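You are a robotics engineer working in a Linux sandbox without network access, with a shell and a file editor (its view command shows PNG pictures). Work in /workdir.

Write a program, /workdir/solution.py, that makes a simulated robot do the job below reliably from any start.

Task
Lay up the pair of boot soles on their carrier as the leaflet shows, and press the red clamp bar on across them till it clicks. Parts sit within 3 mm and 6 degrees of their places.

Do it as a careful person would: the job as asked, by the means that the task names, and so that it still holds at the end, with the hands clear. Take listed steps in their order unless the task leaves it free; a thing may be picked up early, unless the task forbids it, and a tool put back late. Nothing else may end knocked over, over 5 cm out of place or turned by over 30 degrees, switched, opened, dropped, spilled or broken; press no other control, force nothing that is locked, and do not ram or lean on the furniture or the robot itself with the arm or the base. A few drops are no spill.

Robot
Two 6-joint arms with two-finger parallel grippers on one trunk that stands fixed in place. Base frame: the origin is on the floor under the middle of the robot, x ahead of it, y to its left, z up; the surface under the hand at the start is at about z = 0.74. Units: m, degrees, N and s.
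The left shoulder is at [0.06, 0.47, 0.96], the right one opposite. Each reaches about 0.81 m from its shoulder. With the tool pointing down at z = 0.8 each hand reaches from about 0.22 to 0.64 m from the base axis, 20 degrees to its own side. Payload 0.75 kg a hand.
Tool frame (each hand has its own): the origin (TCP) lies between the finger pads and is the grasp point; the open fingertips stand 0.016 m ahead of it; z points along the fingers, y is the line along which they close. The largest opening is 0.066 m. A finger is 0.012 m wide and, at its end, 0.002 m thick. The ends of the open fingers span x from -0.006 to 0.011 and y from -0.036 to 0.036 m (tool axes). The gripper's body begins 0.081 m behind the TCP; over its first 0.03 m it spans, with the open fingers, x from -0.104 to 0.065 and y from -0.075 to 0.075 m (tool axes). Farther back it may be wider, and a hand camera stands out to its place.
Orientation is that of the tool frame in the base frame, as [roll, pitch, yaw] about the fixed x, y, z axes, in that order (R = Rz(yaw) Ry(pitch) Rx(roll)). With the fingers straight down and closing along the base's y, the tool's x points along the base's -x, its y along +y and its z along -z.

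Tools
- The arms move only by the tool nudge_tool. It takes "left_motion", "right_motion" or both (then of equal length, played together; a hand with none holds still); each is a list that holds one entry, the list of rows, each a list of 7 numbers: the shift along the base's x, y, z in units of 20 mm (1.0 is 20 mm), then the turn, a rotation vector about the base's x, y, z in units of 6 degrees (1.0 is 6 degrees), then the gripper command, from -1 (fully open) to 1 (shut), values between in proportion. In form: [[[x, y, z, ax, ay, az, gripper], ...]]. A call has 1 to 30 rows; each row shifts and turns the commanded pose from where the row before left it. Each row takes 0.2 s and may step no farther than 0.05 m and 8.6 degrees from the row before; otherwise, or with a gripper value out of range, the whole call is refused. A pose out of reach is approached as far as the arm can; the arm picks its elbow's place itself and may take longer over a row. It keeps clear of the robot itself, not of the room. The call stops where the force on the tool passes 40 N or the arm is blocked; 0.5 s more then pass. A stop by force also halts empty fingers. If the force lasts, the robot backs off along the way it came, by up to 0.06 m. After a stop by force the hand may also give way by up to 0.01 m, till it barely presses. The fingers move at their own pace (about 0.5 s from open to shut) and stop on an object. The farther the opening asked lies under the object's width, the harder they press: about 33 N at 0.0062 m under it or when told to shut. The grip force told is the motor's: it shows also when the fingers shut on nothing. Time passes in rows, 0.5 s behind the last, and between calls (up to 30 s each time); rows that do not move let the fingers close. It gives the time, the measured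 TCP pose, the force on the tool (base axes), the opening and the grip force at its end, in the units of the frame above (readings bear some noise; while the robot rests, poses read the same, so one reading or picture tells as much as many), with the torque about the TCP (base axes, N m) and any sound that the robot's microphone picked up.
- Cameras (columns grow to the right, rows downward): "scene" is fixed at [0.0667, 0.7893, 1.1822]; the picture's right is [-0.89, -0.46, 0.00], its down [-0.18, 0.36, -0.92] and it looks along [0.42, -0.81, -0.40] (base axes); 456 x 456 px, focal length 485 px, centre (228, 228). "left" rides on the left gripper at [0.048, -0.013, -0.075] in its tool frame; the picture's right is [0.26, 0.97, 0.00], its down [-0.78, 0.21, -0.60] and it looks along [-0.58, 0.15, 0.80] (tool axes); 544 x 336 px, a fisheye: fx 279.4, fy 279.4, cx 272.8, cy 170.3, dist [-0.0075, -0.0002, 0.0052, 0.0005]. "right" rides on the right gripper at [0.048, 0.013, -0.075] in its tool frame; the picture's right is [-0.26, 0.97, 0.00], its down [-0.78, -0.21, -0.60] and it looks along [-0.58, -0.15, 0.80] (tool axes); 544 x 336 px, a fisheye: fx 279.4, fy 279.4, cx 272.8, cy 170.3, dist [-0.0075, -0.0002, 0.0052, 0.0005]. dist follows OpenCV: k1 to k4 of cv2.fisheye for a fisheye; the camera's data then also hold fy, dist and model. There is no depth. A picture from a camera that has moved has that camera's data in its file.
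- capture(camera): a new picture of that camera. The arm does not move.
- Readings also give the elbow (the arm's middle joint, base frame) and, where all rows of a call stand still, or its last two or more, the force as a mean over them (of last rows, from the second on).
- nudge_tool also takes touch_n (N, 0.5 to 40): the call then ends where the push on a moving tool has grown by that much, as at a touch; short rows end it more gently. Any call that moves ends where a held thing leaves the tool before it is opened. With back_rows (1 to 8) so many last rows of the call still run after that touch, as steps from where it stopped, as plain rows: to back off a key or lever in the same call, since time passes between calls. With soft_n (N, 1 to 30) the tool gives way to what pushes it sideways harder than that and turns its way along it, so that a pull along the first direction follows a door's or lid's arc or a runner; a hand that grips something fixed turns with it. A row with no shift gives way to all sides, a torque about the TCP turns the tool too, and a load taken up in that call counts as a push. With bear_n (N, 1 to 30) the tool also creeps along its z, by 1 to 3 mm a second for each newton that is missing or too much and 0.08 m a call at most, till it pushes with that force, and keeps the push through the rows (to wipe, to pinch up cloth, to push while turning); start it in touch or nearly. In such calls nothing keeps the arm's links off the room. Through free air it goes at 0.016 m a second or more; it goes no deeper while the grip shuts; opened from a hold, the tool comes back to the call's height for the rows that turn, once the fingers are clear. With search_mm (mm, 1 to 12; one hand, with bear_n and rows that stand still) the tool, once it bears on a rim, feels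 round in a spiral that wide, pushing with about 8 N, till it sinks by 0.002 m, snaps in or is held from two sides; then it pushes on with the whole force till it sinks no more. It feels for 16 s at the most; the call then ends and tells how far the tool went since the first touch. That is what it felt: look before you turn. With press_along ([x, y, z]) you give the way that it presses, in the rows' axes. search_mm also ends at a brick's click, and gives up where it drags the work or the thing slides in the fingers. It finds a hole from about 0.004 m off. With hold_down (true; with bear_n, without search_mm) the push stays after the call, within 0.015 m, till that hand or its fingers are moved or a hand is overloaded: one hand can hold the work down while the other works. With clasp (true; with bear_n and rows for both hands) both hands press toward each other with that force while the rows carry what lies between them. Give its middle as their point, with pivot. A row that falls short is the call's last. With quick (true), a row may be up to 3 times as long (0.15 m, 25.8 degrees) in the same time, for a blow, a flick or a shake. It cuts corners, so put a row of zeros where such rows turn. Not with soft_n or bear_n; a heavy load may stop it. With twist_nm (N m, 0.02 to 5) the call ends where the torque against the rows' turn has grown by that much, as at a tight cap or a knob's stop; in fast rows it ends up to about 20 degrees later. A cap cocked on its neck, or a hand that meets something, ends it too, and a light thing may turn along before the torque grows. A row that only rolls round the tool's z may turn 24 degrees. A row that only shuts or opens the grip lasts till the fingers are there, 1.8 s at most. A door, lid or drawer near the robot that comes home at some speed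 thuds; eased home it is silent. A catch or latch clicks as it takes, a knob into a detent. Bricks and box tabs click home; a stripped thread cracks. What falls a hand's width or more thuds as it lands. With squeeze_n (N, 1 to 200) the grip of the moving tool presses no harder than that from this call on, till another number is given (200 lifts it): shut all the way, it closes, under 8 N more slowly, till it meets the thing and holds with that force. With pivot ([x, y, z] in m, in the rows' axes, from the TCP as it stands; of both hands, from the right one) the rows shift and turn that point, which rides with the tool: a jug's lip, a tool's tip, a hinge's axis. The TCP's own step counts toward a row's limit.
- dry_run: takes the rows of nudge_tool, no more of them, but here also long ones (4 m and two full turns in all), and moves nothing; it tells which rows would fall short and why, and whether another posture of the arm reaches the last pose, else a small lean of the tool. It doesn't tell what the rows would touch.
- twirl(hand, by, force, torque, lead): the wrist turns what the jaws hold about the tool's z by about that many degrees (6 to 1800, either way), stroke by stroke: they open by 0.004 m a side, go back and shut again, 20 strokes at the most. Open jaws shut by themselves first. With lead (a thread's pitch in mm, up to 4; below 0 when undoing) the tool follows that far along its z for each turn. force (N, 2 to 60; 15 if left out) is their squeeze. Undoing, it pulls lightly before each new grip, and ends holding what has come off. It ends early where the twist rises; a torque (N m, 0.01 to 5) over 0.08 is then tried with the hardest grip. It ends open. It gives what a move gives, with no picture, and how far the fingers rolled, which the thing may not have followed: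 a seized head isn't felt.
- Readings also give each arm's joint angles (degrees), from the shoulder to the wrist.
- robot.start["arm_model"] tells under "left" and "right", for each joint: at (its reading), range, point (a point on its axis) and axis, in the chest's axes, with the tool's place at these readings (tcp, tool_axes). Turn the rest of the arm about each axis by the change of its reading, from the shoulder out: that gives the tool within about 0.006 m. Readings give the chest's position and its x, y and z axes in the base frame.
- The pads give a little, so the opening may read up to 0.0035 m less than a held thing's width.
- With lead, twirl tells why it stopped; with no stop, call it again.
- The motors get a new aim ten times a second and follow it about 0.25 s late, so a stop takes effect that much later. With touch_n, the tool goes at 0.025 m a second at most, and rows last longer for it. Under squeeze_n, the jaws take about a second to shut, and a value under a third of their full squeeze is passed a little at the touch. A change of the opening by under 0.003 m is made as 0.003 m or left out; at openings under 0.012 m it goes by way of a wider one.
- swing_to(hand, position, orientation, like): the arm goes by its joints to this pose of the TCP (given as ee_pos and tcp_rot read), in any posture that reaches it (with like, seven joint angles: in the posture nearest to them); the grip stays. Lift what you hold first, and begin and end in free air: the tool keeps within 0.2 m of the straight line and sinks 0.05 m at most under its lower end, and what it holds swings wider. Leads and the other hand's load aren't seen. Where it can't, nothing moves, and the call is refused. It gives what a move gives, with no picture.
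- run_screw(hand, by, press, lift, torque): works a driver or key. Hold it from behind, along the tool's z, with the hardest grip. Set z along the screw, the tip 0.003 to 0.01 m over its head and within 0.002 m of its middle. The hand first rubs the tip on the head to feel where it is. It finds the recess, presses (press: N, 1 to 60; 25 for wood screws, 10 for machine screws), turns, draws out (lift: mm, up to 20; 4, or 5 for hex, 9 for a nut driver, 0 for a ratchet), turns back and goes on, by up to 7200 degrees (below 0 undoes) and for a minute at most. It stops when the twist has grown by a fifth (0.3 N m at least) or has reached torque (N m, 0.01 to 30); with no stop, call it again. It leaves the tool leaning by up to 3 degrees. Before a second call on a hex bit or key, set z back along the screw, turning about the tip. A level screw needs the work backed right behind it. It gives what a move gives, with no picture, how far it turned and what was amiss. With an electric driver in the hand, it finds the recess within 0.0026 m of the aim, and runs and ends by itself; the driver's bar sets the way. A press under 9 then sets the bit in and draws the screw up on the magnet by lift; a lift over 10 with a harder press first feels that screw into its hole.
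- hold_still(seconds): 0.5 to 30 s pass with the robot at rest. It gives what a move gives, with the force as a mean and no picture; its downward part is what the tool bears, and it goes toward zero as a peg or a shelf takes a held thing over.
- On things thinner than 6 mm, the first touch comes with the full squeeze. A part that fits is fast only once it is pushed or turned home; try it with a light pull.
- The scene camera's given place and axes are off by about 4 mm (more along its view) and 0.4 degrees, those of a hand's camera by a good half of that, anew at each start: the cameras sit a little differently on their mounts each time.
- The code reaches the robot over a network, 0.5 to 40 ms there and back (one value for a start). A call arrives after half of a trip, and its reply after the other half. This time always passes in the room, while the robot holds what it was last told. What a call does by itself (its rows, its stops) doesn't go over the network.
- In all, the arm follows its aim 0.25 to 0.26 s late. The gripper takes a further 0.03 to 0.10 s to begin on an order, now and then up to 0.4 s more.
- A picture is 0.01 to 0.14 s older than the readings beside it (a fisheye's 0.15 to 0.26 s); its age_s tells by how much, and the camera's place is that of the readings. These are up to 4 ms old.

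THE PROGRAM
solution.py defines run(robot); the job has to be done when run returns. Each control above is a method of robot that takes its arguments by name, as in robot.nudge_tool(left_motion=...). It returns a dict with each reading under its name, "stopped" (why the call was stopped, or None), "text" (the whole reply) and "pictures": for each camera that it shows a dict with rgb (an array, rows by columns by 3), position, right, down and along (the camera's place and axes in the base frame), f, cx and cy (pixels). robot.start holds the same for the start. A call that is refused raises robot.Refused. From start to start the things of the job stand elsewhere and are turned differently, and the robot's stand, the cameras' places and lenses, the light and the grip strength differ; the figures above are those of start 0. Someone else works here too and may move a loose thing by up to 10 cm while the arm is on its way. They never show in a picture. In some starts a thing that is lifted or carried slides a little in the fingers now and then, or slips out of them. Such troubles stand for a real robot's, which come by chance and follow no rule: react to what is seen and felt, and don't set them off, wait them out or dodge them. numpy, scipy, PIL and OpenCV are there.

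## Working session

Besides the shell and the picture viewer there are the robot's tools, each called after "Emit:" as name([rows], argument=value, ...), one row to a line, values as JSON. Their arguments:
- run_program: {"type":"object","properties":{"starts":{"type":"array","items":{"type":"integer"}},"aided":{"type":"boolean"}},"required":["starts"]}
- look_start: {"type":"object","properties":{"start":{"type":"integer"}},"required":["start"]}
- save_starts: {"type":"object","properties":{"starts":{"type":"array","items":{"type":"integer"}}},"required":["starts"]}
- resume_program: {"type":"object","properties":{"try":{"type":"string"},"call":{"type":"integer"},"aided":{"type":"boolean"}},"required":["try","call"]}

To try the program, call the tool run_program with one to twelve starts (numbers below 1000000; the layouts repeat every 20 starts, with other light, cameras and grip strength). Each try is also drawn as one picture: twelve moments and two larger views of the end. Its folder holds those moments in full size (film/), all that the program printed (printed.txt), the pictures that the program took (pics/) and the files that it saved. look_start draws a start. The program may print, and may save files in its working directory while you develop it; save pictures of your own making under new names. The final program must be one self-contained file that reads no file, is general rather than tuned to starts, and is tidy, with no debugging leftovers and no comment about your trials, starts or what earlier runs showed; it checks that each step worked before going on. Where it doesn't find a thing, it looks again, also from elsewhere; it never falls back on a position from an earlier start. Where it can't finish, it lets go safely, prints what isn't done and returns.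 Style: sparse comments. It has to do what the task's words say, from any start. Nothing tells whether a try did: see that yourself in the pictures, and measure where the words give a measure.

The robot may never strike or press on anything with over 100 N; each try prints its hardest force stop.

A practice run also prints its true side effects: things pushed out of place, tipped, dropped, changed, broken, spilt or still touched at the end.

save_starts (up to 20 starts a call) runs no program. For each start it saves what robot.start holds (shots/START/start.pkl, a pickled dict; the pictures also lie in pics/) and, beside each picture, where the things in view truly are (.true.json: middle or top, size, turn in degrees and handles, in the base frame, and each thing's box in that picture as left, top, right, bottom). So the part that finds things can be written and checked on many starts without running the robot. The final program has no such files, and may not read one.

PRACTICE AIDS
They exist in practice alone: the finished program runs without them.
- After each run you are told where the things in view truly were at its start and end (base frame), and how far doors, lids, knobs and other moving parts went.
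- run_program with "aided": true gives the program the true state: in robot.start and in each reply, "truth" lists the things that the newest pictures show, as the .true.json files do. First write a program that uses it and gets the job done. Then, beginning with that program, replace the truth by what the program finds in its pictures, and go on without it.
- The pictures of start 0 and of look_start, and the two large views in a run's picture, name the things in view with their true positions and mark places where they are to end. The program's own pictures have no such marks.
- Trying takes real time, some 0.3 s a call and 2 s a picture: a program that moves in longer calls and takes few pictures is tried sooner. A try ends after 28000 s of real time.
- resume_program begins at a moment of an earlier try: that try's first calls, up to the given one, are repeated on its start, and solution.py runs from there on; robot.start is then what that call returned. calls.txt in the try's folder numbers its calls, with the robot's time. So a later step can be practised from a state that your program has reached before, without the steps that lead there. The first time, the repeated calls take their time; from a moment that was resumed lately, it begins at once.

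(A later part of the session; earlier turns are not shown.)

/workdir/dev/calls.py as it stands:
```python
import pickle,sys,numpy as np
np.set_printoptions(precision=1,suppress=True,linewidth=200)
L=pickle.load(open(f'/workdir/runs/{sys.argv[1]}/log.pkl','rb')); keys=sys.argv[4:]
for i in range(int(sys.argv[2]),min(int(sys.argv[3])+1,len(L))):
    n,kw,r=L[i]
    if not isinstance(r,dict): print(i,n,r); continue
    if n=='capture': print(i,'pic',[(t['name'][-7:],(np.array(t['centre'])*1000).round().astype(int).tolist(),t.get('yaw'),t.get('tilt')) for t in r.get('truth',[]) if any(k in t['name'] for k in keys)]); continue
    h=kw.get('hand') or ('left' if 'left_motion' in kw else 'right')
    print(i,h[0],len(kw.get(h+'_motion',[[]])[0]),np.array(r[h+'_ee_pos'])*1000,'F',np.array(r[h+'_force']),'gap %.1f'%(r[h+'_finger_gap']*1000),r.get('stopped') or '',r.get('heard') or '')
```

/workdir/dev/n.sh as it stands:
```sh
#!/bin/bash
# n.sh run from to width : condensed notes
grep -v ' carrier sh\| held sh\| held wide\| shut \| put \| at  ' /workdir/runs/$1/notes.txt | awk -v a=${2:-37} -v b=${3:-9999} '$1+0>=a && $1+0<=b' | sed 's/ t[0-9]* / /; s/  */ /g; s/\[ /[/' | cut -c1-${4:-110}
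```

View /workdir/v/a.png

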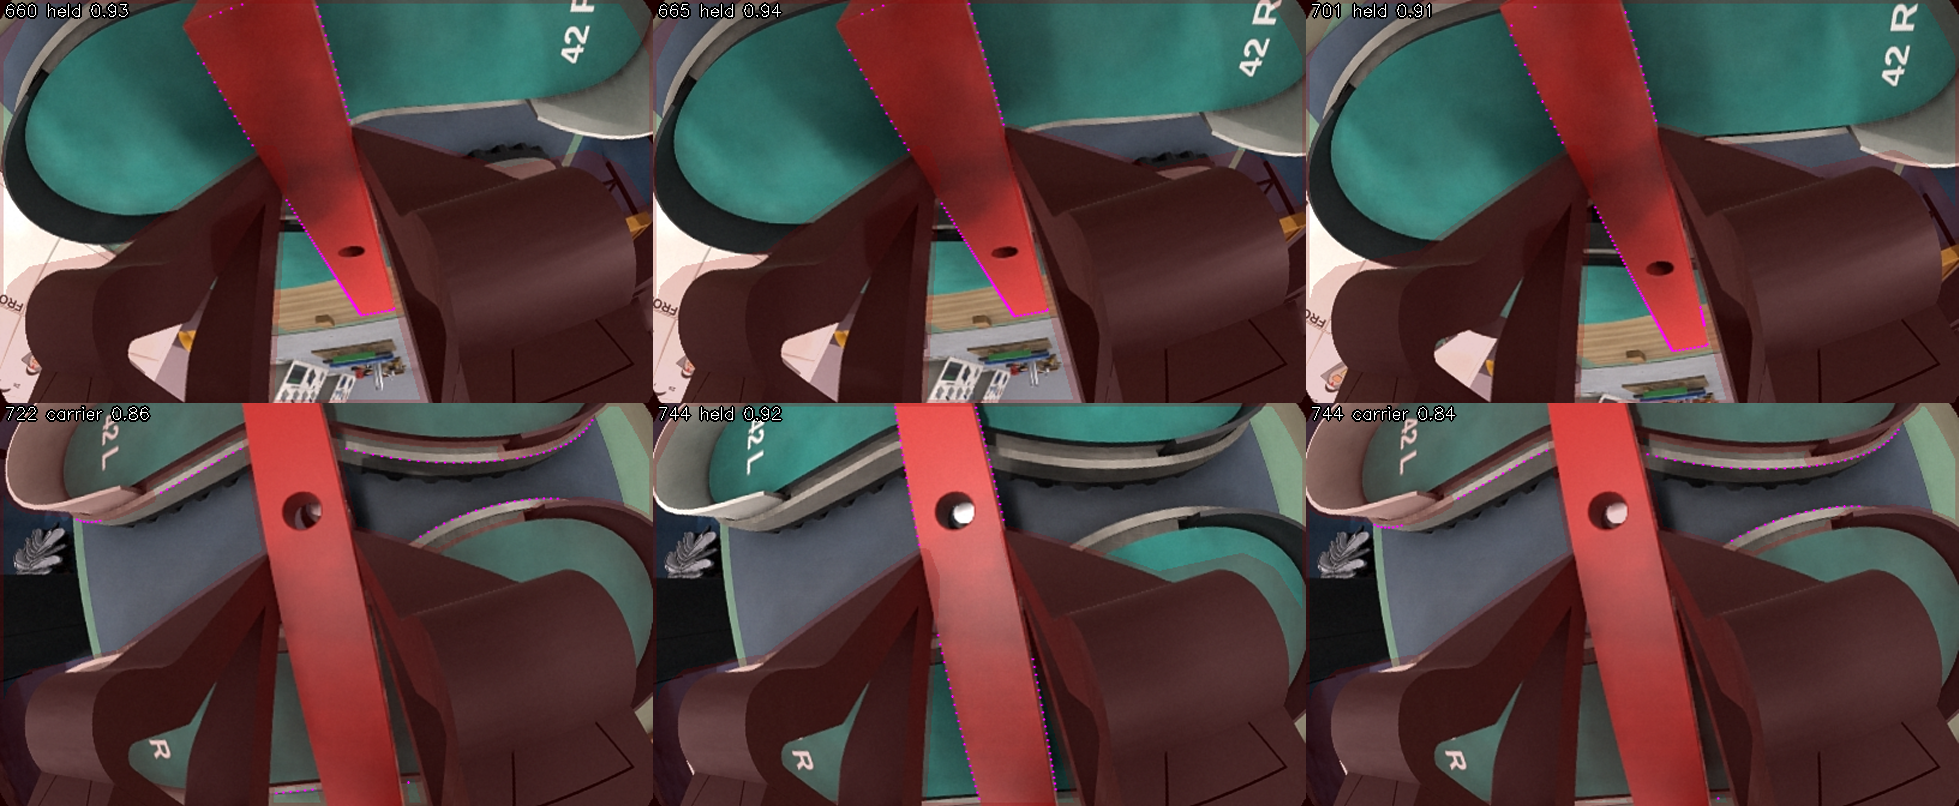

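```bash
cd /workdir; cat src/c_shapes.py src/e_colour.py
```

```text
# ---------------------------------------------------------------- shapes, each in its own frame with its underside at z = 0

TABLE, BOARD, SPACERS, PLATE, FLOOR, RIM, POST, PIN = 740.0, 749.0, 761.0, 750.5, 778.0, 782.0, 787.4, 798.3
SUNK = FLOOR - 6
SOLE = [(-149.8, 74.5), (-148.2, 61.8), (-142.6, 50.4), (-133.4, 41.4), (-120.9, 35.3), (-104.8, 32.1), (-83.3, 31.9), (-54.0, 34.5),
        (-30.7, 38.2), (-15.5, 38.6), (-1.6, 33.2), (16.4, 23.0), (35.7, 14.6), (55.1, 10.1), (76.4, 8.7), (96.7, 10.4), (113.7, 14.9),
        (127.6, 22.2), (138.3, 32.1), (145.6, 43.8), (148.8, 56.4), (147.6, 69.4), (142.2, 82.4), (133.1, 94.1), (120.3, 104.1),
        (103.6, 112.1), (83.6, 117.8), (62.8, 120.7), (41.4, 119.7), (9.8, 114.9), (-18.0, 112.5), (-46.8, 113.2), (-80.6, 115.9),
        (-103.0, 116.0), (-119.5, 113.1), (-132.5, 107.1), (-142.0, 98.4), (-147.8, 87.4)]
HEEL_GROOVE = [(0, 33.67), (15.38, 33.81), (30.63, 31.9), (44.79, 26.1), (55.02, 14.85), (58.43, 0)]
TOE_GROOVE = [(0, 45.57), (15.28, 42.15), (29.88, 36.53), (42.66, 27.57), (51.91, 15.02), (55.82, 0)]
# x, y, z and yaw of each place in the left sole, in the carrier's frame; the right sole mirrors them
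PLACES = {'heel cushion': (-104, 73.96, SUNK, 0), 'shank': (-22.06, 74.38, SUNK, -2.31), 'forefoot pad': (69.29, 64.26, SUNK, -7),
          'heel counter': (-83, 73.94, SUNK, 180), 'toe guard': (84.85, 62.44, SUNK, -6.49), 'insole': (0, 70, RIM, 0)}


def place(kind, side):
    if kind == 'clamp bar':
        return level(0, 0, POST, 90)
    x, y, z, yaw = PLACES[kind]
    return level(x, y * side, z, yaw * side)


def spline(points, count, closed=False, cut=0):
    P = np.vstack([points, points[:1]]) if closed else np.array(points, float)
    s = np.r_[0, np.cumsum(norm(np.diff(P, axis=0)))]
    P = CubicSpline(s, P, bc_type='periodic' if closed else 'not-a-knot')(np.linspace(0, s[-1], 600))
    s = np.r_[0, np.cumsum(norm(np.diff(P, axis=0)))]
    at = np.linspace(cut, s[-1] - cut, count, endpoint=not closed)
    return np.stack([np.interp(at, s, c) for c in P.T], 1)


def horseshoe(half, count, cut=0):
    return spline(np.vstack([np.multiply(half, [1, -1]), half[-2::-1]]), count, cut=cut)


def circle(radius, count):
    a = np.linspace(0, 2 * np.pi, count, endpoint=False)
    return radius * np.c_[np.cos(a), np.sin(a)]


def trapezoid(length, rear, front, radius, count):
    V = np.array([(-length, -rear), (length, -front), (length, front), (-length, rear)]) / 2
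    P = []
    for before, corner, after in zip(np.roll(V, 1, 0), V, np.roll(V, -1, 0)):
        u, v = unit(before - corner), unit(after - corner)
        half = np.arccos(u @ v) / 2
        a = np.arctan2(u[0], -u[1]) + np.linspace(0, np.pi - 2 * half, 12)
        P += list(corner + unit(u + v) * radius / np.sin(half) + radius * np.c_[np.cos(a), np.sin(a)])
    P = np.array(P + P[:1])
    s = np.r_[0, np.cumsum(norm(np.diff(P, axis=0)))]
    return np.stack([np.interp(np.linspace(0, s[-1], count, endpoint=False), s, c) for c in P.T], 1)


def tangents(P, closed=True):
    return unit(np.roll(P, -1, 0) - np.roll(P, 1, 0) if closed else np.gradient(P, axis=0, edge_order=2))


def normals(P, closed=True):
    return tangents(P, closed)[:, ::-1] * [1, -1]


def lifted(P, z):
    return np.c_[P, np.broadcast_to(z, len(P))]


class Shape:
    """A plate, flat or bent: rings around its border, the way out of it there, and convex cells that fill it."""
    grain = 1

    def __init__(self, rings, out, cells, inside, outside):
        self.rings, self.out, self.cells, self.inside, self.outside = rings, out, cells, inside, outside
        self.along = tangents(rings.mean(1))
        self.points = np.vstack([rings[::2, 0], rings[::2, -1]])
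        self.centre = (self.points.min(0) + self.points.max(0)) / 2
        self.foot = self.points[self.points[:, 2] < 0.01]

    def edges(self, eye):
        """Edge points, the way along and out of each, and its tone: 1 if lighter inside, -1 if darker, 0 if told by colour."""
        side = unit(np.cross(self.along, self.rings.mean(1) - eye))
        side *= np.sign((side * self.out).sum(1))[:, None]
        outermost = np.einsum('nij,nj->ni', self.rings, side).argmax(1)
        return self.rings[np.arange(len(side)), outermost], self.along, side, np.zeros(len(side))

    def hub(self, pinch):
        """The point about which it can turn in fingers that hold it at a spot."""
        return pinch

    def squashed(self, axis, width):
        S = pose(np.eye(3) + (width / np.ptp(self.points @ axis) - 1) * np.outer(axis, axis), (0, 0, 0))
        return Shape(apply(S, self.rings), self.out, [apply(S, cell) for cell in self.cells], apply(S, self.inside), apply(S, self.outside))

    def sunk(self, depth):
        """What shows of it in a pocket."""
        shape = copy.copy(self)
        shape.rings = np.maximum(self.rings, [-np.inf, -np.inf, depth])
        shape.cells = [np.maximum(cell, [-np.inf, -np.inf, depth]) for cell in self.cells]
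        return shape


def slab(outline, height, bevel, slices=1):
    n = normals(outline)
    rings = np.stack([lifted(outline - n * inset, z) for inset, z in ((bevel, 0), (0, bevel), (0, height - bevel), (bevel, height))], 1)
    cuts = np.linspace(outline[:, 0].min(), outline[:, 0].max(), slices + 1)
    slack = norm(outline[1] - outline[0])
    cells = [rings[(outline[:, 0] > a - slack) & (outline[:, 0] < b + slack)].reshape(-1, 3) for a, b in zip(cuts, cuts[1:])]
    return Shape(rings, lifted(n, 0), cells, lifted(np.vstack([outline - n * 2.5, outline - n * 6]), height), lifted(outline + n * 6, height))


class Wall(Shape):
    def __init__(self, groove, offset, thickness, flare, cut, heights, bow, pale):
        u = np.linspace(-1, 1, 49)
        curve = horseshoe(groove, len(u), cut)
        n = normals(curve, False)
        self.base = curve + n * (offset + thickness / 2 + bow[0] * u ** 2 + bow[1] * u ** 4)[:, None]
        self.normal, self.flare = n, flare
        self.height = CubicSpline(np.linspace(-1, 1, 9), np.r_[heights[::-1], heights[1:]])(u)

        def sheet(share, out=0):
            return lifted(self.base + n * (out + flare * self.height * share)[:, None], self.height * share)

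        rise = np.linspace(0.1, 0.9, 18)
        faces = [np.vstack([sheet(0, d), [sheet(s, d)[-1] for s in rise], sheet(1, d)[::-1], [sheet(s, d)[0] for s in rise[::-1]]])
                 for d in (-thickness / 2, thickness / 2)]
        ends, up = lifted(tangents(curve, False), 0), np.tile([0, 0, 1], (len(u), 1))
        out = np.vstack([-up, [ends[-1]] * len(rise), up, [-ends[0]] * len(rise)])
        corners = np.stack([sheet(s, d) for s in (0, 1) for d in (-thickness / 2, thickness / 2)], 1)
        cells = [corners[k:k + 3].reshape(-1, 3) for k in range(0, len(u) - 1, 2)]
        inside = np.vstack([sheet(s)[1:-1] for s in (0.15, 0.5, 0.85)])
        outside = np.vstack([sheet(0.15, 12), sheet(0.15, -12), sheet(0.85, 12), sheet(0.85, -12), sheet(1) + [0, 0, 10]])
        super().__init__(np.stack(faces, 1), out, cells, inside, outside)
        self.rings = np.maximum(self.rings, [-np.inf, -np.inf, 2 * pale])
        self.grain = 1 if pale else 0.5
        self.pale, self.top, self.shown = pale, out[:, 2] > 0, np.ones(len(out), bool)
        tips, way, across = [0, -1] * 4, tangents(sheet(1), False), lifted(n, 0)
        self.band = (np.vstack([sheet(1, -thickness / 2)[1:-1], sheet(1, thickness / 2)[1:-1], sheet(1)[tips]]),
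                     np.vstack([way[1:-1], way[1:-1], across[tips]]),
                     np.vstack([-across[1:-1], across[1:-1], way[tips] * np.tile([[-1], [1]], (4, 1))]))

    def edges(self, eye):
        """From near by, the top shows as a band: lighter than the wall's faces and, on a dark wall, darker than what lies behind."""
        edges = super().edges(eye)
        if norm(eye) > 260:
            return [a[self.shown] for a in edges]
        X, _, out = self.band
        tone = self.pale | ((unit(eye - X) * out).sum(1) > 0.08)
        return [np.concatenate([a[self.shown & ~self.top], b]) for a, b in zip(edges, (*self.band, tone))]

    def hub(self, pinch):
        k = norm(self.base - pinch[:2]).argmin().clip(3, len(self.base) - 4)
        radius = norm(self.base[k + 3] - self.base[k - 3]) / norm(self.normal[k + 3] - self.normal[k - 3])
        return pinch - np.r_[self.normal[k], 0] * min(radius, 120)

    def sunk(self, depth):
        shape = copy.copy(self)
        shape.shown = self.rings[:, 0, 2] > depth + 4
        return shape


def insole(side):
    sole = spline(SOLE, 200, True)
    outline = (sole - normals(sole) * 8.85 - [0, PLACES['insole'][1]]) * [1, side]
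    return slab(outline[::side], 5, 0.3, 24)


SHAPES = {'heel cushion': slab(circle(18.5, 60), 10, 0.7), 'shank': slab(trapezoid(89.3, 17.4, 17.4, 5.8, 110), 10, 0.7),
          'forefoot pad': slab(trapezoid(51.4, 41.5, 59.5, 10.2, 96), 10, 0.7), 'clamp bar': slab(trapezoid(210, 24, 24, 1, 180), 14, 0.5),
          'heel counter': Wall(np.add(HEEL_GROOVE, [0.6, 0]), 0.89, 2.2, 0.071, 2.1, [52.9, 50.9, 45, 36.6, 25], (0.1, -0.72), True),
          'toe guard': Wall(TOE_GROOVE, 1.1, 2.0, 0.047, 0.85, [34.6, 33.5, 30.25, 26, 18.9], (0.45, -0.7), False),
          'left insole': insole(1), 'right insole': insole(-1)}


class Carrier:
    """The edges of both soles; each is lighter on its inner side."""
    cells, grain = (), 1

    def __init__(self):
        self.sole = spline(SOLE, 200, True)
        self.pockets = {'heel cushion': circle(19.5, 40), 'shank': trapezoid(91.13, 19.23, 19.23, 6.8, 70),
                        'forefoot pad': trapezoid(53.1, 43.1, 61.44, 11.05, 60)}
        curves = [(np.eye(4), lifted(self.sole, RIM), normals(self.sole), False)]
        curves += [(place(kind, 1), lifted(P, 6), -normals(P), False) for kind, P in self.pockets.items()]
        for kind, half in (('heel counter', HEEL_GROOVE), ('toe guard', TOE_GROOVE)):
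            P = horseshoe(half, 50, 2)
            curves.append((place(kind, 1), lifted(P, 6), normals(P, False), True))
        both = lambda parts: np.vstack([np.vstack(parts) * [1, side, 1] for side in (1, -1)])
        self.points = both([apply(T, P) for T, P, _, _ in curves])
        self.out = both([lifted(n, 0) @ T[:3, :3].T for T, _, n, _ in curves])
        self.groove = np.tile(np.concatenate([[groove] * len(P) for _, P, _, groove in curves]), 2)
        self.centre = np.array([0, 0, FLOOR])
        self.inside = both([lifted(self.sole - normals(self.sole) * 14, RIM)])
        self.outside = both([lifted(self.sole + normals(self.sole) * 7, RIM)])

    def edges(self, eye):
        sight = eye - self.points
        seen = ~self.groove | ((sight * self.out).sum(1) < 0.85 * sight[:, 2])
        return self.points[seen], np.cross([0, 0, 1], self.out[seen]), self.out[seen], np.ones(seen.sum())


CARRIER = Carrier()
FINGERTIP = np.array([2.4, 0, 17.3])
# one finger in the tool's frame, y counted from its pad
WEDGE = np.array([(7.2, 0.2, 17.6), (7.8, 2, 17.6), (-2.5, 0.2, 17.6), (-3, 2, 17.6), (19.3, 27.4, -40), (21, 6.5, -47), (-29.8, 7.9, -60), (-24, 28, -60)])
BOSS = np.array([(x, y, z) for y in (6.3, 26.5) for x, z in [*(circle(9, 12) + [20.5, -51]), (22, -74), (-24, -74), (-24, -58)]])


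def fingers(cell, opening):
    return [(cell + [0, opening / 2, 0]) * [1, side, 1] for side in (1, -1)]


class Fingers:
    """The straight edges of the open fingers."""
    cells, grain = (), 1
    centre = FINGERTIP

    def __init__(self, opening):
        lines = [(WEDGE[a], WEDGE[b], np.linspace(lo, hi, n), out) for a, b, lo, hi, n, out in
                 ((1, 4, 0.04, 0.6, 24, (1, 0, 0)), (2, 6, 0.04, 0.75, 24, (0, -1, 0)), (0, 2, 0.25, 0.75, 6, (0, -1, 1)))]
        self.points = np.vstack(fingers(np.vstack([a + (b - a) * t[:, None] for a, b, t, _ in lines]), opening))
        self.along = np.vstack(fingers(np.vstack([[unit(b - a)] * len(t) for a, b, t, _ in lines]), 0))
        self.out = np.vstack(fingers(np.vstack([[out] * len(t) for _, _, t, out in lines]), 0))

    def edges(self, eye):
        return self.points, self.along, self.out, -np.ones(len(self.out))


def likeness(rgb, name):
    r, g, b = np.moveaxis(np.log(rgb + 6), -1, 0)
    light, red, blue = np.exp((r + g + b) / 3), r - g, b - g
    return {'light': lambda: ramp(np.log(light), 3.4, 5.3),
            'blue': lambda: ramp(blue - red, 0.25, 0.6) * ramp(blue, 0.08, 0.22) * np.maximum(ramp(light, 60, 95), ramp(red, -0.7, -0.9)),
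            'yellow': lambda: ramp(blue, -0.28, -0.55) * ramp(red, 0.32, 0.2),
            'orange': lambda: ramp(red, 0.16, 0.32) * ramp(blue, -0.15, -0.35),
            'teal': lambda: ramp(red, -0.3, -0.6) * ramp(blue, 0.25, 0.12),
            'red': lambda: ramp(red, 0.3, 0.7) * ramp(blue, -0.3, -0.15),
            'white': lambda: ramp(np.hypot(red - 0.01, blue + 0.03), 0.17, 0.07) * ramp(light, 50, 75),
            'black': lambda: np.maximum(ramp(np.hypot(red + 0.01, blue - 0.02), 0.22, 0.08) * ramp(light, 190, 80), ramp(light, 60, 35))}[name]()
```

```bash
cd /workdir; dev/n.sh 030_start197 635 800 130 | grep -v ' dry ' | head -70; python3 dev/calls.py 030_start197 640 795 'clamp bar' 'carrier' | grep pic | cut -c1-120; dev/n.sh 030_start158 470 520 130 | grep -v ' dry ';  python3 dev/calls.py 030_start158 470 520 'clamp bar' 'carrier' | grep pic | cut -c1-120
```

```text
635 left heel counter sh0.86 n114 [1.64 -0.02 -0.97 -0.07 -0.46 1.97 0.86 0.46]
635 inspect [1.64 -0.02 -0.97 -0.07 -0.46 1.97 0.86]
635 plan clamp bar right 3.4 -25
639 clamp bar sh0.95 n157 [-1.75 4. 1.99 -0.04 -0.51 0.61 0.95 0.07]
651 poke [0.87 -1.97 -0.16 2.39 9.96 12.53 1.5 ]
656 poke [2.82 -2.03 -0.45 3.81 5.02 17.88 2.4 ]
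663 poke [2.4 -5.63 -0.18 6.33 6.52 16.24 2.5 ]
668 poke [1.11 1.32 0.03 1.67 9.43 20.76 -1. ]
677 poke [-1.89 -2.81 0.36 3.91 11.88 14.1 -0.6 ]
684 poke [3.36 -1.52 -0.25 3.55 7.38 24.71 0.8 ]
695 poke [-10.32 2.15 -0.13 9.6 -1.12 27.66 -0.8 ]
702 clamp bar sh0.82 n42 [-6.75 -0.8 -0.82 -0.02 -0.02 -1.21 0.82 0.03]
702 inspect [-6.75 -0.8 -0.82 -0.02 -0.02 -1.21 0.82]
704 clamp bar sh0.36 n114 [-4.32 -4.86 -4.46 -0.02 -0.16 -0.24 0.36 0.16]
704 inspect [-4.32 -4.86 -4.46 -0.02 -0.16 -0.24 0.36]
711 clamp bar sh0.76 n190 [0.65 1.68 7.47 -0.02 1.09 -0.08 0.76 1.09]
711 clamp bar sh0.66 n215 [0.8 -14.95 7.07 -0.5 0.96 -0.19 0.66 1.08]
711 clamp bar sh0.67 n212 [0.87 -10.22 5.93 -10.04 11.18 -3.15 0.67 15.03]
715 clamp bar sh0.86 n110 [1.48 -0.81 -2.54 0.25 15.99 0.14 0.86 17.08]
715 clamp bar sh0.92 n108 [0.02 2.38 -0.06 -0.55 31.88 -0.13 0.92 138.96]
715 TROUBLE the clamp bar does not sit in its place
717 plan clamp bar right 3.7 45
720 clamp bar sh0.86 n72 [-5.17 -2.1 -14.4 0.11 0.43 0.16 0.86 17.51]
720 plan clamp bar right 27.1 45
722 clamp bar sh0.86 n69 [-0.64 -0.77 -1.27 -0.03 -0.01 0.01 0.86 17.51]
737 poke [1.4 -0.68 -0.51 2.05 6.02 10.5 2.7 ]
742 poke [1.51 -1.73 -0.16 2.47 6.39 10.78 0.4 ]
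747 poke [1.08 -3.63 0.19 3.96 7.8 7.99 0.1 ]
754 clamp bar sh0.36 n98 [3.21 1.7 -0.56 0. -0.08 -0.72 0.25 0.08]
754 inspect [3.21 1.7 -0.56 0. -0.08 -0.72 0.25]
756 clamp bar sh0.33 n158 [3.38 1.71 -1.17 -0.72 -0.11 0.16 0.24 0.73]
756 inspect [3.38 1.71 -1.17 -0.72 -0.11 0.16 0.24]
762 clamp bar sh0.86 n108 [1.89 0.95 -0.85 -0.3 -0.12 -1.85 0.86 0.33]
762 clamp bar sh0.64 n165 [3.21 -4.76 -0.32 -0.14 -0.28 -1.95 0.64 0.31]
762 clamp bar sh0.60 n162 [-1.71 -2.08 1.24 -0.3 0. -3.46 0.6 0.3 ]
767 clamp bar sh0.87 n103 [-0.29 1.19 0.41 -1. 0.38 -0.36 0.87 1.33]
767 clamp bar sh0.81 n105 [-0.2 2.87 0.97 1.36 32.22 -0.68 0.81 122.46]
767 TROUBLE the clamp bar does not sit in its place
769 plan clamp bar right 3.4 30
772 clamp bar sh0.84 n40 [-0.14 -0.12 -0.88 0.05 -0.01 0.66 0.84 1.29]
784 poke [-0.33 -0.06 -0.44 0.85 2.88 3.08 0. ]
791 clamp bar sh0.93 n111 [-0.2 0.12 1.65 -0.22 -0.13 -0.33 0.93 0.25]
791 inspect [-0.2 0.12 1.65 -0.22 -0.13 -0.33 0.93]
791 reach right 1.17725633167231 45 -20
795 pressed 15 [2.2 1.5 10.5] [-0.5 0.56 0.11] 
796 TEXT snap
796 pressed 25 [-3. -2.6 19. ] [-0.46 0.56 -0.68] snap
645 pic [('carrier', [561, -51, 769], -89.0, 0), ('amp bar', [604, -514, 780], -180.0, 0)]
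648 pic [('carrier', [561, -51, 769], -89.0, 0), ('amp bar', [560, -47, 817], -90.0, 0)]
651 pic [('carrier', [561, -51, 769], -89.0, 0), ('amp bar', [562, -46, 806], -90.0, 1)]
653 pic [('carrier', [561, -51, 769], -89.0, 0), ('amp bar', [562, -45, 817], -89.0, 1)]
656 pic [('carrier', [561, -51, 769], -89.0, 0), ('amp bar', [562, -44, 806], -90.0, 3)]
658 pic [('carrier', [561, -51, 769], -89.0, 0), ('amp bar', [561, -45, 810], -90.0, 3)]
663 pic [('carrier', [561, -51, 769], -89.0, 0), ('amp bar', [566, -45, 806], -90.0, 3)]
665 pic [('carrier', [561, -51, 769], -89.0, 0), ('amp bar', [564, -46, 818], -89.0, 3)]
668 pic [('carrier', [561, -51, 769], -89.0, 0), ('amp bar', [559, -46, 810], -89.0, 3)]
670 pic [('carrier', [561, -51, 769], -89.0, 0), ('amp bar', [558, -47, 822], -89.0, 3)]
677 pic [('carrier', [561, -51, 769], -89.0, 0), ('amp bar', [563, -49, 807], -89.0, 1)]
679 pic [('carrier', [561, -51, 769], -89.0, 0), ('amp bar', [563, -49, 822], -89.0, 1)]
684 pic [('carrier', [561, -51, 769], -89.0, 0), ('amp bar', [561, -44, 811], -90.0, 5)]
686 pic [('carrier', [561, -51, 769], -89.0, 0), ('amp bar', [558, -45, 822], -90.0, 5)]
695 pic [('carrier', [561, -51, 769], -89.0, 0), ('amp bar', [558, -48, 810], -89.0, 8)]
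700 pic [('carrier', [561, -51, 769], -89.0, 0), ('amp bar', [551, -48, 800], -90.0, 46)]
702 pic [('carrier', [561, -51, 769], -89.0, 0), ('amp bar', [551, -48, 800], -90.0, 46)]
704 pic [('carrier', [561, -51, 769], -89.0, 0), ('amp bar', [551, -48, 800], -90.0, 46)]
706 pic [('carrier', [561, -51, 769], -89.0, 0), ('amp bar', [551, -48, 800], -90.0, 46)]
709 pic [('carrier', [561, -51, 769], -89.0, 0), ('amp bar', [551, -48, 800], -90.0, 46)]
711 pic [('carrier', [561, -51, 769], -89.0, 0), ('amp bar', [551, -48, 800], -90.0, 46)]
713 pic [('carrier', [561, -51, 769], -89.0, 0), ('amp bar', [551, -48, 800], -90.0, 46)]
715 pic [('carrier', [561, -51, 769], -89.0, 0), ('amp bar', [551, -48, 800], -90.0, 46)]
717 pic [('carrier', [561, -51, 769], -89.0, 0), ('amp bar', [551, -48, 800], -90.0, 46)]
720 pic [('carrier', [561, -51, 769], -89.0, 0), ('amp bar', [551, -48, 800], -90.0, 46)]
722 pic [('carrier', [561, -51, 769], -89.0, 0), ('amp bar', [551, -48, 800], -90.0, 46)]
730 pic [('carrier', [561, -51, 769], -89.0, 0), ('amp bar', [548, -51, 825], -90.0, 74)]
732 pic [('carrier', [561, -51, 769], -89.0, 0), ('amp bar', [557, -41, 818], -88.0, 90)]
737 pic [('carrier', [561, -51, 769], -89.0, 0), ('amp bar', [560, -38, 810], -88.0, 90)]
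739 pic [('carrier', [561, -51, 769], -89.0, 0), ('amp bar', [560, -39, 821], -88.0, 89)]
742 pic [('carrier', [561, -51, 769], -89.0, 0), ('amp bar', [561, -38, 810], -88.0, 90)]
744 pic [('carrier', [561, -51, 769], -89.0, 0), ('amp bar', [558, -39, 818], -88.0, 89)]
747 pic [('carrier', [561, -51, 769], -89.0, 0), ('amp bar', [563, -38, 810], -88.0, 90)]
752 pic [('carrier', [561, -51, 769], -89.0, 0), ('amp bar', [581, -40, 794], -92.0, 2)]
754 pic [('carrier', [561, -51, 769], -89.0, 0), ('amp bar', [581, -40, 794], -92.0, 2)]
756 pic [('carrier', [561, -51, 769], -89.0, 0), ('amp bar', [581, -40, 794], -92.0, 2)]
758 pic [('carrier', [561, -51, 769], -89.0, 0), ('amp bar', [581, -40, 794], -92.0, 2)]
760 pic [('carrier', [561, -51, 769], -89.0, 0), ('amp bar', [581, -40, 794], -92.0, 2)]
762 pic [('carrier', [561, -51, 769], -89.0, 0), ('amp bar', [581, -40, 794], -92.0, 2)]
764 pic [('carrier', [561, -51, 769], -89.0, 0), ('amp bar', [581, -40, 794], -92.0, 2)]
767 pic [('carrier', [561, -51, 769], -89.0, 0), ('amp bar', [581, -40, 794], -92.0, 2)]
769 pic [('carrier', [561, -51, 769], -89.0, 0), ('amp bar', [581, -40, 794], -92.0, 2)]
772 pic [('carrier', [561, -51, 769], -89.0, 0), ('amp bar', [581, -40, 794], -92.0, 2)]
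779 pic [('carrier', [561, -51, 769], -89.0, 0), ('amp bar', [577, -42, 811], -93.0, 3)]
781 pic [('carrier', [561, -51, 769], -89.0, 0), ('amp bar', [558, -53, 813], -89.0, 2)]
784 pic [('carrier', [561, -51, 769], -89.0, 0), ('amp bar', [561, -51, 797], -90.0, 1)]
789 pic [('carrier', [561, -51, 769], -89.0, 0), ('amp bar', [561, -51, 796], -90.0, 0)]
791 pic [('carrier', [561, -51, 769], -89.0, 0), ('amp bar', [561, -51, 796], -90.0, 0)]
793 pic [('carrier', [561, -51, 769], -89.0, 0), ('amp bar', [561, -51, 796], -90.0, 0)]
477 poke [1.16 -0.84 0.29 1.35 9.57 10.09 3. ]
484 poke [1.38 -1.07 0.15 1.62 9.38 11.1 2.1 ]
489 poke [3.12 -4.62 -0.16 5.78 10.5 13.39 2.1 ]
494 poke [3.53 2.62 0.35 4.75 10.43 13.06 1.3 ]
499 poke [-0.77 -3.23 0.01 3.34 10.72 12.94 -0.2 ]
506 poke [4.96 0.01 -0.21 4.99 10.36 13.13 2.5 ]
511 poke [-0.77 1.09 -0.39 1.9 8.13 10.54 -0.5 ]
518 clamp bar sh0.93 n119 [0.24 -0.03 1.88 0.49 0.11 -0.1 0.93 0.5 ]
518 inspect [0.24 -0.03 1.88 0.49 0.11 -0.1 0.93]
518 reach left 0.2570613177168679 315 -10
470 pic [('carrier', [508, 59, 769], -88.0, 0), ('amp bar', [468, -142, 781], 180.0, 0)]
474 pic [('carrier', [508, 59, 769], -88.0, 0), ('amp bar', [507, 60, 820], -88.0, 0)]
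477 pic [('carrier', [508, 59, 769], -88.0, 0), ('amp bar', [509, 60, 804], -88.0, 1)]
479 pic [('carrier', [508, 59, 769], -88.0, 0), ('amp bar', [509, 60, 814], -88.0, 1)]
484 pic [('carrier', [508, 59, 769], -88.0, 0), ('amp bar', [510, 60, 804], -88.0, 1)]
486 pic [('carrier', [508, 59, 769], -88.0, 0), ('amp bar', [509, 59, 812], -88.0, 1)]
489 pic [('carrier', [508, 59, 769], -88.0, 0), ('amp bar', [513, 62, 806], -88.0, 1)]
491 pic [('carrier', [508, 59, 769], -88.0, 0), ('amp bar', [512, 61, 814], -88.0, 1)]
494 pic [('carrier', [508, 59, 769], -88.0, 0), ('amp bar', [506, 62, 805], -88.0, 1)]
496 pic [('carrier', [508, 59, 769], -88.0, 0), ('amp bar', [505, 62, 815], -88.0, 1)]
499 pic [('carrier', [508, 59, 769], -88.0, 0), ('amp bar', [512, 58, 805], -88.0, 1)]
501 pic [('carrier', [508, 59, 769], -88.0, 0), ('amp bar', [512, 58, 814], -88.0, 1)]
506 pic [('carrier', [508, 59, 769], -88.0, 0), ('amp bar', [508, 64, 805], -89.0, 1)]
508 pic [('carrier', [508, 59, 769], -88.0, 0), ('amp bar', [507, 63, 814], -88.0, 1)]
511 pic [('carrier', [508, 59, 769], -88.0, 0), ('amp bar', [508, 58, 803], -89.0, 1)]
516 pic [('carrier', [508, 59, 769], -88.0, 0), ('amp bar', [509, 59, 796], -89.0, 0)]
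518 pic [('carrier', [508, 59, 769], -88.0, 0), ('amp bar', [509, 59, 796], -89.0, 0)]
```

```bash
cd /workdir; cat > dev/t21.py <<'E'
"""bar pokes: truth against estimate"""
import sys,glob,pickle,re,numpy as np
rows=[]
for a in sys.argv[1:]:
  for d in sorted(glob.glob('/workdir/runs/'+a)):
    try: L=pickle.load(open(d+'/log.pkl','rb'))
    except Exception: continue
    N=[l.split(None,2) for l in open(d+'/notes.txt') if l[0].isdigit()]
    cur=None; final=False; out=[]
    for c,t,rest in N:
        c=int(c)
        if rest.startswith('plan'):
            cur=rest.split() if 'clamp bar' in rest else None
        if cur and rest.startswith('put'):
            final='True' in rest
            if final: out.append('\n    %s%s'%(cur[3][0],cur[5]))
        if cur and final and rest.startswith('poke'):
            v=[float(x) for x in re.findall(r'-?\d+\.?\d*',rest)]
            tr={t['name']:t for t in L[c][2].get('truth') or []}
            if 'clamp bar' not in tr or 'sole carrier' not in tr: continue
            b,k=np.array(tr['clamp bar']['centre'])*1000,np.array(tr['sole carrier']['centre'])*1000
            loc=[r for cc,_,r in N if int(cc)==c and r.startswith('carrier')]
            o=b-k
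            out.append('(%.0f %.0f)%s e(%.1f %.1f)%s'%(o[0],o[1],'IN' if b[2]<801 else '',v[0],v[1],'' if loc else '!'))
    print(d[14:],' '.join(out))
E
python3 dev/t21.py '02[2457]*' '030*' | tr -d '\n' | sed 's/0[23][0-9]_start/\n/g' | sed 's/     */ | /g' | cut -c1-250
```

```text
61 | r15 (-1 0)IN e(0.7 -0.3)
62 | r25 (0 0)IN e(-0.1 -0.2)
64 | r15 (4 3) e(-2.4 3.4)! (0 -1)IN e(0.7 -0.1)
66 | r40 (0 0)IN e(-0.5 -0.0)!
69 | r25 (3 2) e(-1.1 2.2) (0 0)IN e(0.8 -0.8)
70 | r30 (0 1)IN e(0.1 -0.6)
71 | r20 (0 0)IN e(-0.1 0.1)
72 | r25 (0 -1)IN e(0.0 -0.4)
73 | r20 (1 1) e(-1.0 0.4)
75 | r35 (1 1) e(1.6 -1.1)! (-1 0) e(0.4 0.3)!
76 | r15 (1 1) e(-1.4 1.0)
78 
60 | r25 (1 1) e(0.3 1.2)!
63 | r30 (0 0)IN e(-0.1 0.5)!
65 | r25 (1 3) e(-0.7 0.6) | l10 (0 0) e(2.2 0.5) (-1 1)IN e(1.2 -0.5)
67 | r15 (-1 0)IN e(0.1 -0.7)!
68 | r15 (0 0) e(1.3 -0.5)
74 | r10 (3 5) e(-3.4 1.6)! (0 0)IN e(0.8 -0.0)
77 | r-20 (0 0)IN e(-0.0 0.1)!
79 
81 | r15 (0 -1)IN e(0.5 -0.3)
84 | r15 (1 4) e(-4.0 1.2) (1 1) e(-0.5 0.6)
86 | r40 (0 0)IN e(0.9 0.6)!
98 | r40 (1 1) e(-0.9 0.8) (0 0) e(-0.3 0.3) (0 0)IN e(-0.1 0.2)
100 | r25 (1 1) e(-0.7 0.8)
101 | r15 (0 0)IN e(1.0 0.2)
103 | r40
105 | r30 (0 0) e(-0.2 0.3)
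107 | r15 (4 2) e(-1.9 3.2) (0 0)IN e(0.8 -0.2)
108 | r25 (-1 -1)IN e(0.3 0.5)!
114 | r10 (1 3) e(-2.5 1.7) (0 1) e(-0.6 0.8)
116 | r15 (0 0)IN e(-0.1 -1.1)
117 | r-20 (2 -5) e(1.1 -2.2)! (1 -4) e(2.0 -1.6)! (4 -4) e(2.5 -4.8)! (-1 -4) e(2.4 0.8)! (5 -6) e(-0.3 -5.1)! (1 -2) e(4.3 -1.7)! (1 -5) e(0.7 -1.6)! | r30 (0 0)IN e(1.3 0.7)
118 | r35 (0 -1)IN e(0.1 0.2)!
79 | r-5 (3 11) e(-11.0 3.0)! (3 2) e(-2.1 2.9)! (0 -1)IN e(1.1 -0.3)!
86 | r40 (0 0)IN e(0.1 -0.3)
120 | r25 (-1 -1)IN e(1.0 -0.6)
121 | r15 (0 0)IN e(0.3 -0.5)
122 | r25 (2 3) e(-3.1 2.4) (1 2) e(-2.8 1.8)! (-2 1) e(-1.5 -1.0)! (4 1) e(-1.5 4.4)! (1 6) e(-5.8 0.6)! (0 0)IN e(0.4 0.2)
123 | r30 (0 -1)IN e(-0.1 0.7)!
124 | r15 (-1 -1)IN e(0.2 -0.4)
126 | r40 (-1 -1)IN e(-0.5 0.6)
129 | r25 (0 0)IN e(0.1 0.1)
133 | r20 (0 3) e(-5.6 0.5) (-1 -1) e(-1.6 -0.9)
135 | r35 (1 0)IN e(0.8 0.2)!
137 
138 | r40 (0 0)IN e(0.2 -0.0)
139 | r-5 (1 1) e(-1.7 0.3)! (1 1) e(-2.3 0.9)! (0 0)IN e(-0.8 -0.7)!
140 | r25 (0 0)IN e(1.2 -0.8)!
141 | r15 (0 1)IN e(-0.4 0.7)!
143 | r35 (0 1) e(0.4 -0.2)!
146 | r40 (0 1) e(0.7 -0.3)
147 | r15 (2 1) e(-0.5 1.5)
148 | r30 (0 0)IN e(0.6 -0.8)!
153 | r20 (0 -1)IN e(0.9 -0.6)
154 | r10 (0 0)IN e(0.4 0.2)
157 | r-20 (4 -6) e(1.4 -3.1)! (4 -5) e(1.5 -3.3)! (6 -4) e(2.6 -5.9)! (-1 -6) e(2.1 1.4)! (4 -10) e(-1.9 -3.8)! (3 -4) e(4.1 -2.6)! (0 -8) e(0.6 0.6)! | r40 (2 -3) e(1.3 -1.1) (2 -3) e(1.6 -1.8) (4 -1) e(3.7 -4.8) (-1 -3) e(1.8 0.7) (3 -6) e(-1.1 -3
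158 | r40 (1 1) e(1.2 -0.8) (2 1) e(1.4 -1.1) (5 3) e(3.1 -4.6) (-2 3) e(3.5 2.6) (4 -1) e(-0.8 -3.2) (0 5) e(5.0 0.0) (0 -1) e(-0.8 1.1)
177 | r-20 (-1 0)IN e(-1.1 0.7)!
197 | r-25 (1 5) e(0.9 -2.0)! (1 7) e(2.8 -2.0)! (5 6) e(2.4 -5.6)! (-2 5) e(1.1 1.3)! (2 2) e(-1.9 -2.8)! (0 7) e(3.4 -1.5)! (-3 3) e(-10.3 2.1)! | r45 (-1 13) e(1.4 -0.7) (0 13) e(1.5 -1.7) (2 13) e(1.1 -3.6) | r30 (0 0)IN e(-0.3 -0.1)!
```

```bash
cd /workdir; dev/n.sh 030_start148 405 490 130 | grep -v ' dry ' | head -60; python3 dev/calls.py 030_start148 400 490 'heel counter' 'left insole' 'carrier' | grep pic | cut -c1-220
```

```text
405 left insole sh0.87 n86 [3.82 -2.91 -0.25 0.4 -0.31 -0.46 0.87 0.51]
409 TEXT stopped in row 6 (left hand): the held thing left the tool; the commanded pose is now the measured one 
409 TROUBLE the left arm stopped: stopped in row 6 (left hand): the held thing left the tool; the commanded pose is now the measur
417 left insole sh0.85 n443 [-1.13 -5.01 4.1 -0.58 -0.65 4.86 0.85 0.87]
417 left insole sh0.83 n441 [-3.56 -2.76 -5.27 -0.42 0.67 4.8 0.83 0.79]
417 left insole sh0.84 n439 [-3.56 -17.74 -5.37 -0.43 0.53 4.81 0.84 0.68]
421 left insole sh0.94 n289 [0.97 0.44 -1.02 0.76 1.18 -0.04 0.94 0.55]
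430 left heel cushion sh0.81 n107 [-0.39 -1.22 0.5 -0.16 0.41 0.02 0.81 0.44]
430 inspect [-0.39 -1.22 0.5 -0.16 0.41 0.02 0.81]
430 left forefoot pad sh0.90 n208 [-0.08 0.39 -0.24 -0.77 -0.51 -0.6 0.9 0.92]
430 inspect [-0.08 0.39 -0.24 -0.77 -0.51 -0.6 0.9 ]
430 left heel counter sh0.69 n211 [-1.02 -3.54 -3.22 0. -0.99 1.75 0.69 0.99]
430 inspect [-1.02 -3.54 -3.22 0. -0.99 1.75 0.69]
433 left heel counter sh0.71 n164 [0.46 -0.76 5.68 -1.86 6.77 -0.14 0.71 7.02]
433 inspect [0.46 -0.76 5.68 -1.86 6.77 -0.14 0.71]
435 left heel counter sh0.71 n164 [0.46 -0.76 5.68 -1.86 6.77 -0.14 0.71 7.02]
435 inspect [0.46 -0.76 5.68 -1.86 6.77 -0.14 0.71]
435 left toe guard sh0.78 n165 [1.25 0.12 -1. 0.03 -0.15 1.56 0.78 0.15]
435 inspect [1.25 0.12 -1. 0.03 -0.15 1.56 0.78]
443 right heel cushion sh0.80 n120 [-0.2 0.83 2.11 0.18 -0.17 -0. 0.8 0.24]
443 inspect [-0.2 0.83 2.11 0.18 -0.17 -0. 0.8 ]
443 right shank sh0.85 n254 [-0.76 0.49 0.08 0.39 0.53 0.06 0.85 0.66]
443 inspect [-0.76 0.49 0.08 0.39 0.53 0.06 0.85]
443 right forefoot pad sh0.90 n209 [-0.39 0.1 -0.28 0.41 -1.57 0.63 0.9 1.63]
443 inspect [-0.39 0.1 -0.28 0.41 -1.57 0.63 0.9 ]
443 right heel counter sh0.77 n194 [0.3 0.37 -0.08 -0.02 -0.15 0.52 0.77 0.15]
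443 inspect [0.3 0.37 -0.08 -0.02 -0.15 0.52 0.77]
443 right toe guard sh0.78 n127 [1.46 0.15 -0.62 -0.09 0.11 -0.62 0.78 0.14]
443 inspect [1.46 0.15 -0.62 -0.09 0.11 -0.62 0.78]
443 plan left heel counter left 0.5 10
446 left heel counter sh0.65 n103 [0.09 7.74 2.2 -0.7 0.09 -2.59 0.65 7.3 ]
451 TROUBLE the left heel counter is not seen in the hand
463 left heel counter sh0.75 n331 [0.55 0.02 -6.29 0.21 -1.24 7.51 0.75 1.25]
463 left heel counter sh0.57 n261 [1.6 -3.18 0.76 4.99 0.1 -0.42 0.57 4.99]
463 left heel counter sh0.57 n299 [-1.41 5.06 -0.34 0.46 -0.36 2.84 0.57 0.58]
467 left heel counter sh0.83 n223 [0.73 0.39 -2.75 0.33 -0.92 0.98 0.83 2.23]
467 left heel counter sh0.67 n240 [-0.75 -1.83 -0.05 -0.05 0.19 1.53 0.67 0.19]
467 inspect [-0.75 -1.83 -0.05 -0.05 0.19 1.53 0.67]
476 left heel cushion sh0.89 n79 [1.07 0.21 1.75 0.36 0.15 -0. 0.89 0.39]
476 inspect [1.07 0.21 1.75 0.36 0.15 -0. 0.89]
476 left forefoot pad sh0.90 n278 [0.04 -0.01 -0.47 -0.47 -0.69 -1.43 0.9 0.83]
476 inspect [0.04 -0.01 -0.47 -0.47 -0.69 -1.43 0.9 ]
476 left heel counter sh0.87 n200 [0.73 -0.28 0.02 -0.84 0.1 1.79 0.87 0.85]
476 inspect [0.73 -0.28 0.02 -0.84 0.1 1.79 0.87]
476 left toe guard sh0.77 n190 [1.95 0.08 -2.07 0.32 0.36 1.5 0.77 0.48]
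476 inspect [1.95 0.08 -2.07 0.32 0.36 1.5 0.77]
484 right heel cushion sh0.80 n120 [-0.15 0.74 1.8 0.2 -0.12 -0.01 0.8 0.24]
484 inspect [-0.15 0.74 1.8 0.2 -0.12 -0.01 0.8 ]
484 right shank sh0.86 n254 [-0.67 0.42 0.02 0.52 0.42 -0.08 0.86 0.67]
484 inspect [-0.67 0.42 0.02 0.52 0.42 -0.08 0.86]
484 right forefoot pad sh0.89 n206 [-0.42 0.14 -0.22 0.51 -1.45 0.82 0.89 1.53]
484 inspect [-0.42 0.14 -0.22 0.51 -1.45 0.82 0.89]
484 right heel counter sh0.79 n193 [0.5 0.39 0.07 -0.23 -0.42 0.81 0.79 0.48]
484 inspect [0.5 0.39 0.07 -0.23 -0.42 0.81 0.79]
484 right toe guard sh0.78 n126 [1.39 0.27 -0.51 0.1 -0.01 -0.66 0.78 0.1 ]
484 inspect [1.39 0.27 -0.51 0.1 -0.01 -0.66 0.78]
484 plan left insole left 6.7 10
487 left insole sh0.91 n137 [-0.56 0.42 0.94 -0.25 -0.64 -0.06 0.91 0.13]
405 pic [('carrier', [500, -9, 769], -91.0, 0), ('counter', [385, 68, 798], -92.0, 0), (' insole', [467, 73, 784], -4.0, 0), ('counter', [381, -80, 798], -92.0, 0)]
413 pic [('carrier', [500, -9, 769], -91.0, 0), ('counter', [385, 68, 798], -92.0, 0), (' insole', [468, 69, 784], -4.0, 0), ('counter', [381, -80, 798], -92.0, 0)]
415 pic [('carrier', [500, -9, 769], -91.0, 0), ('counter', [385, 68, 798], -92.0, 0), (' insole', [468, 69, 784], -4.0, 0), ('counter', [381, -80, 798], -92.0, 0)]
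417 pic [('carrier', [500, -9, 769], -91.0, 0), ('counter', [385, 68, 798], -92.0, 0), (' insole', [468, 69, 784], -4.0, 0), ('counter', [381, -80, 798], -92.0, 0)]
419 pic [('carrier', [500, -9, 769], -91.0, 0), ('counter', [385, 68, 798], -92.0, 0), (' insole', [468, 69, 784], -4.0, 0), ('counter', [381, -80, 798], -92.0, 0)]
421 pic [('carrier', [500, -9, 769], -91.0, 0), ('counter', [385, 68, 798], -92.0, 0), (' insole', [468, 69, 784], -4.0, 0), ('counter', [381, -80, 798], -92.0, 0)]
423 pic [('carrier', [500, -9, 769], -91.0, 0), ('counter', [385, 68, 798], -92.0, 0), (' insole', [468, 69, 784], -4.0, 0), ('counter', [381, -80, 798], -92.0, 0)]
425 pic [('carrier', [500, -9, 769], -91.0, 0), ('counter', [385, 68, 798], -92.0, 0), (' insole', [468, 69, 784], -4.0, 0), ('counter', [381, -80, 798], -92.0, 0)]
427 pic [('carrier', [500, -9, 769], -91.0, 0), ('counter', [385, 68, 798], -92.0, 0), (' insole', [468, 69, 784], -4.0, 0), ('counter', [381, -80, 798], -92.0, 0)]
430 pic [('carrier', [500, -9, 769], -91.0, 0), ('counter', [385, 68, 798], -92.0, 0), (' insole', [468, 69, 784], -4.0, 0), ('counter', [381, -80, 798], -92.0, 0)]
431 pic [('carrier', [500, -9, 769], -91.0, 0), ('counter', [385, 68, 798], -92.0, 0), (' insole', [468, 69, 784], -4.0, 0), ('counter', [381, -80, 798], -92.0, 0)]
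433 pic [('carrier', [500, -9, 769], -91.0, 0), ('counter', [385, 68, 798], -92.0, 0), (' insole', [468, 69, 784], -4.0, 0), ('counter', [381, -80, 798], -92.0, 0)]
435 pic [('carrier', [500, -9, 769], -91.0, 0), ('counter', [385, 68, 798], -92.0, 0), (' insole', [468, 69, 784], -4.0, 0), ('counter', [381, -80, 798], -92.0, 0)]
438 pic [('carrier', [500, -9, 769], -91.0, 0), ('counter', [385, 68, 798], -92.0, 0), (' insole', [468, 69, 784], -4.0, 0), ('counter', [381, -80, 798], -92.0, 0)]
440 pic [('carrier', [500, -9, 769], -91.0, 0), ('counter', [385, 68, 798], -92.0, 0), (' insole', [468, 69, 784], -4.0, 0), ('counter', [381, -80, 798], -92.0, 0)]
443 pic [('carrier', [500, -9, 769], -91.0, 0), ('counter', [385, 68, 798], -92.0, 0), (' insole', [468, 69, 784], -4.0, 0), ('counter', [381, -80, 798], -92.0, 0)]
446 pic [('carrier', [500, -9, 769], -91.0, 0), ('counter', [385, 68, 798], -92.0, 0), (' insole', [468, 69, 784], -4.0, 0), ('counter', [381, -80, 798], -92.0, 0)]
451 pic [('carrier', [500, -9, 769], -91.0, 0), ('counter', [381, 72, 822], -91.0, 4), (' insole', [468, 69, 784], -4.0, 0), ('counter', [381, -80, 798], -92.0, 0)]
459 pic [('carrier', [500, -9, 769], -91.0, 0), ('counter', [384, 68, 798], -90.0, 0), (' insole', [468, 69, 784], -4.0, 0), ('counter', [381, -80, 798], -92.0, 0)]
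461 pic [('carrier', [500, -9, 769], -91.0, 0), ('counter', [384, 68, 798], -90.0, 0), (' insole', [468, 69, 784], -4.0, 0), ('counter', [381, -80, 798], -92.0, 0)]
463 pic [('carrier', [500, -9, 769], -91.0, 0), ('counter', [384, 68, 798], -90.0, 0), (' insole', [468, 69, 784], -4.0, 0), ('counter', [381, -80, 798], -92.0, 0)]
465 pic [('carrier', [500, -9, 769], -91.0, 0), ('counter', [384, 68, 798], -90.0, 0), (' insole', [468, 69, 784], -4.0, 0), ('counter', [381, -80, 798], -92.0, 0)]
467 pic [('carrier', [500, -9, 769], -91.0, 0), ('counter', [384, 68, 798], -90.0, 0), (' insole', [468, 69, 784], -4.0, 0), ('counter', [381, -80, 798], -92.0, 0)]
469 pic [('carrier', [500, -9, 769], -91.0, 0), ('counter', [384, 68, 798], -90.0, 0), (' insole', [468, 69, 784], -4.0, 0), ('counter', [381, -80, 798], -92.0, 0)]
471 pic [('carrier', [500, -9, 769], -91.0, 0), ('counter', [384, 68, 798], -90.0, 0), (' insole', [468, 69, 784], -4.0, 0), ('counter', [381, -80, 798], -92.0, 0)]
473 pic [('carrier', [500, -9, 769], -91.0, 0), ('counter', [384, 68, 798], -90.0, 0), (' insole', [468, 69, 784], -4.0, 0), ('counter', [381, -80, 798], -92.0, 0)]
476 pic [('carrier', [500, -9, 769], -91.0, 0), ('counter', [384, 68, 798], -90.0, 0), (' insole', [468, 69, 784], -4.0, 0), ('counter', [381, -80, 798], -92.0, 0)]
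479 pic [('carrier', [500, -9, 769], -91.0, 0), ('counter', [384, 68, 798], -90.0, 0), (' insole', [468, 69, 784], -4.0, 0), ('counter', [381, -80, 798], -92.0, 0)]
481 pic [('carrier', [500, -9, 769], -91.0, 0), ('counter', [384, 68, 798], -90.0, 0), (' insole', [468, 69, 784], -4.0, 0), ('counter', [381, -80, 798], -92.0, 0)]
484 pic [('carrier', [500, -9, 769], -91.0, 0), ('counter', [384, 68, 798], -90.0, 0), (' insole', [468, 69, 784], -4.0, 0), ('counter', [381, -80, 798], -92.0, 0)]
487 pic [('carrier', [500, -9, 769], -91.0, 0), ('counter', [384, 68, 798], -90.0, 0), (' insole', [468, 69, 784], -4.0, 0), ('counter', [381, -80, 798], -92.0, 0)]
```

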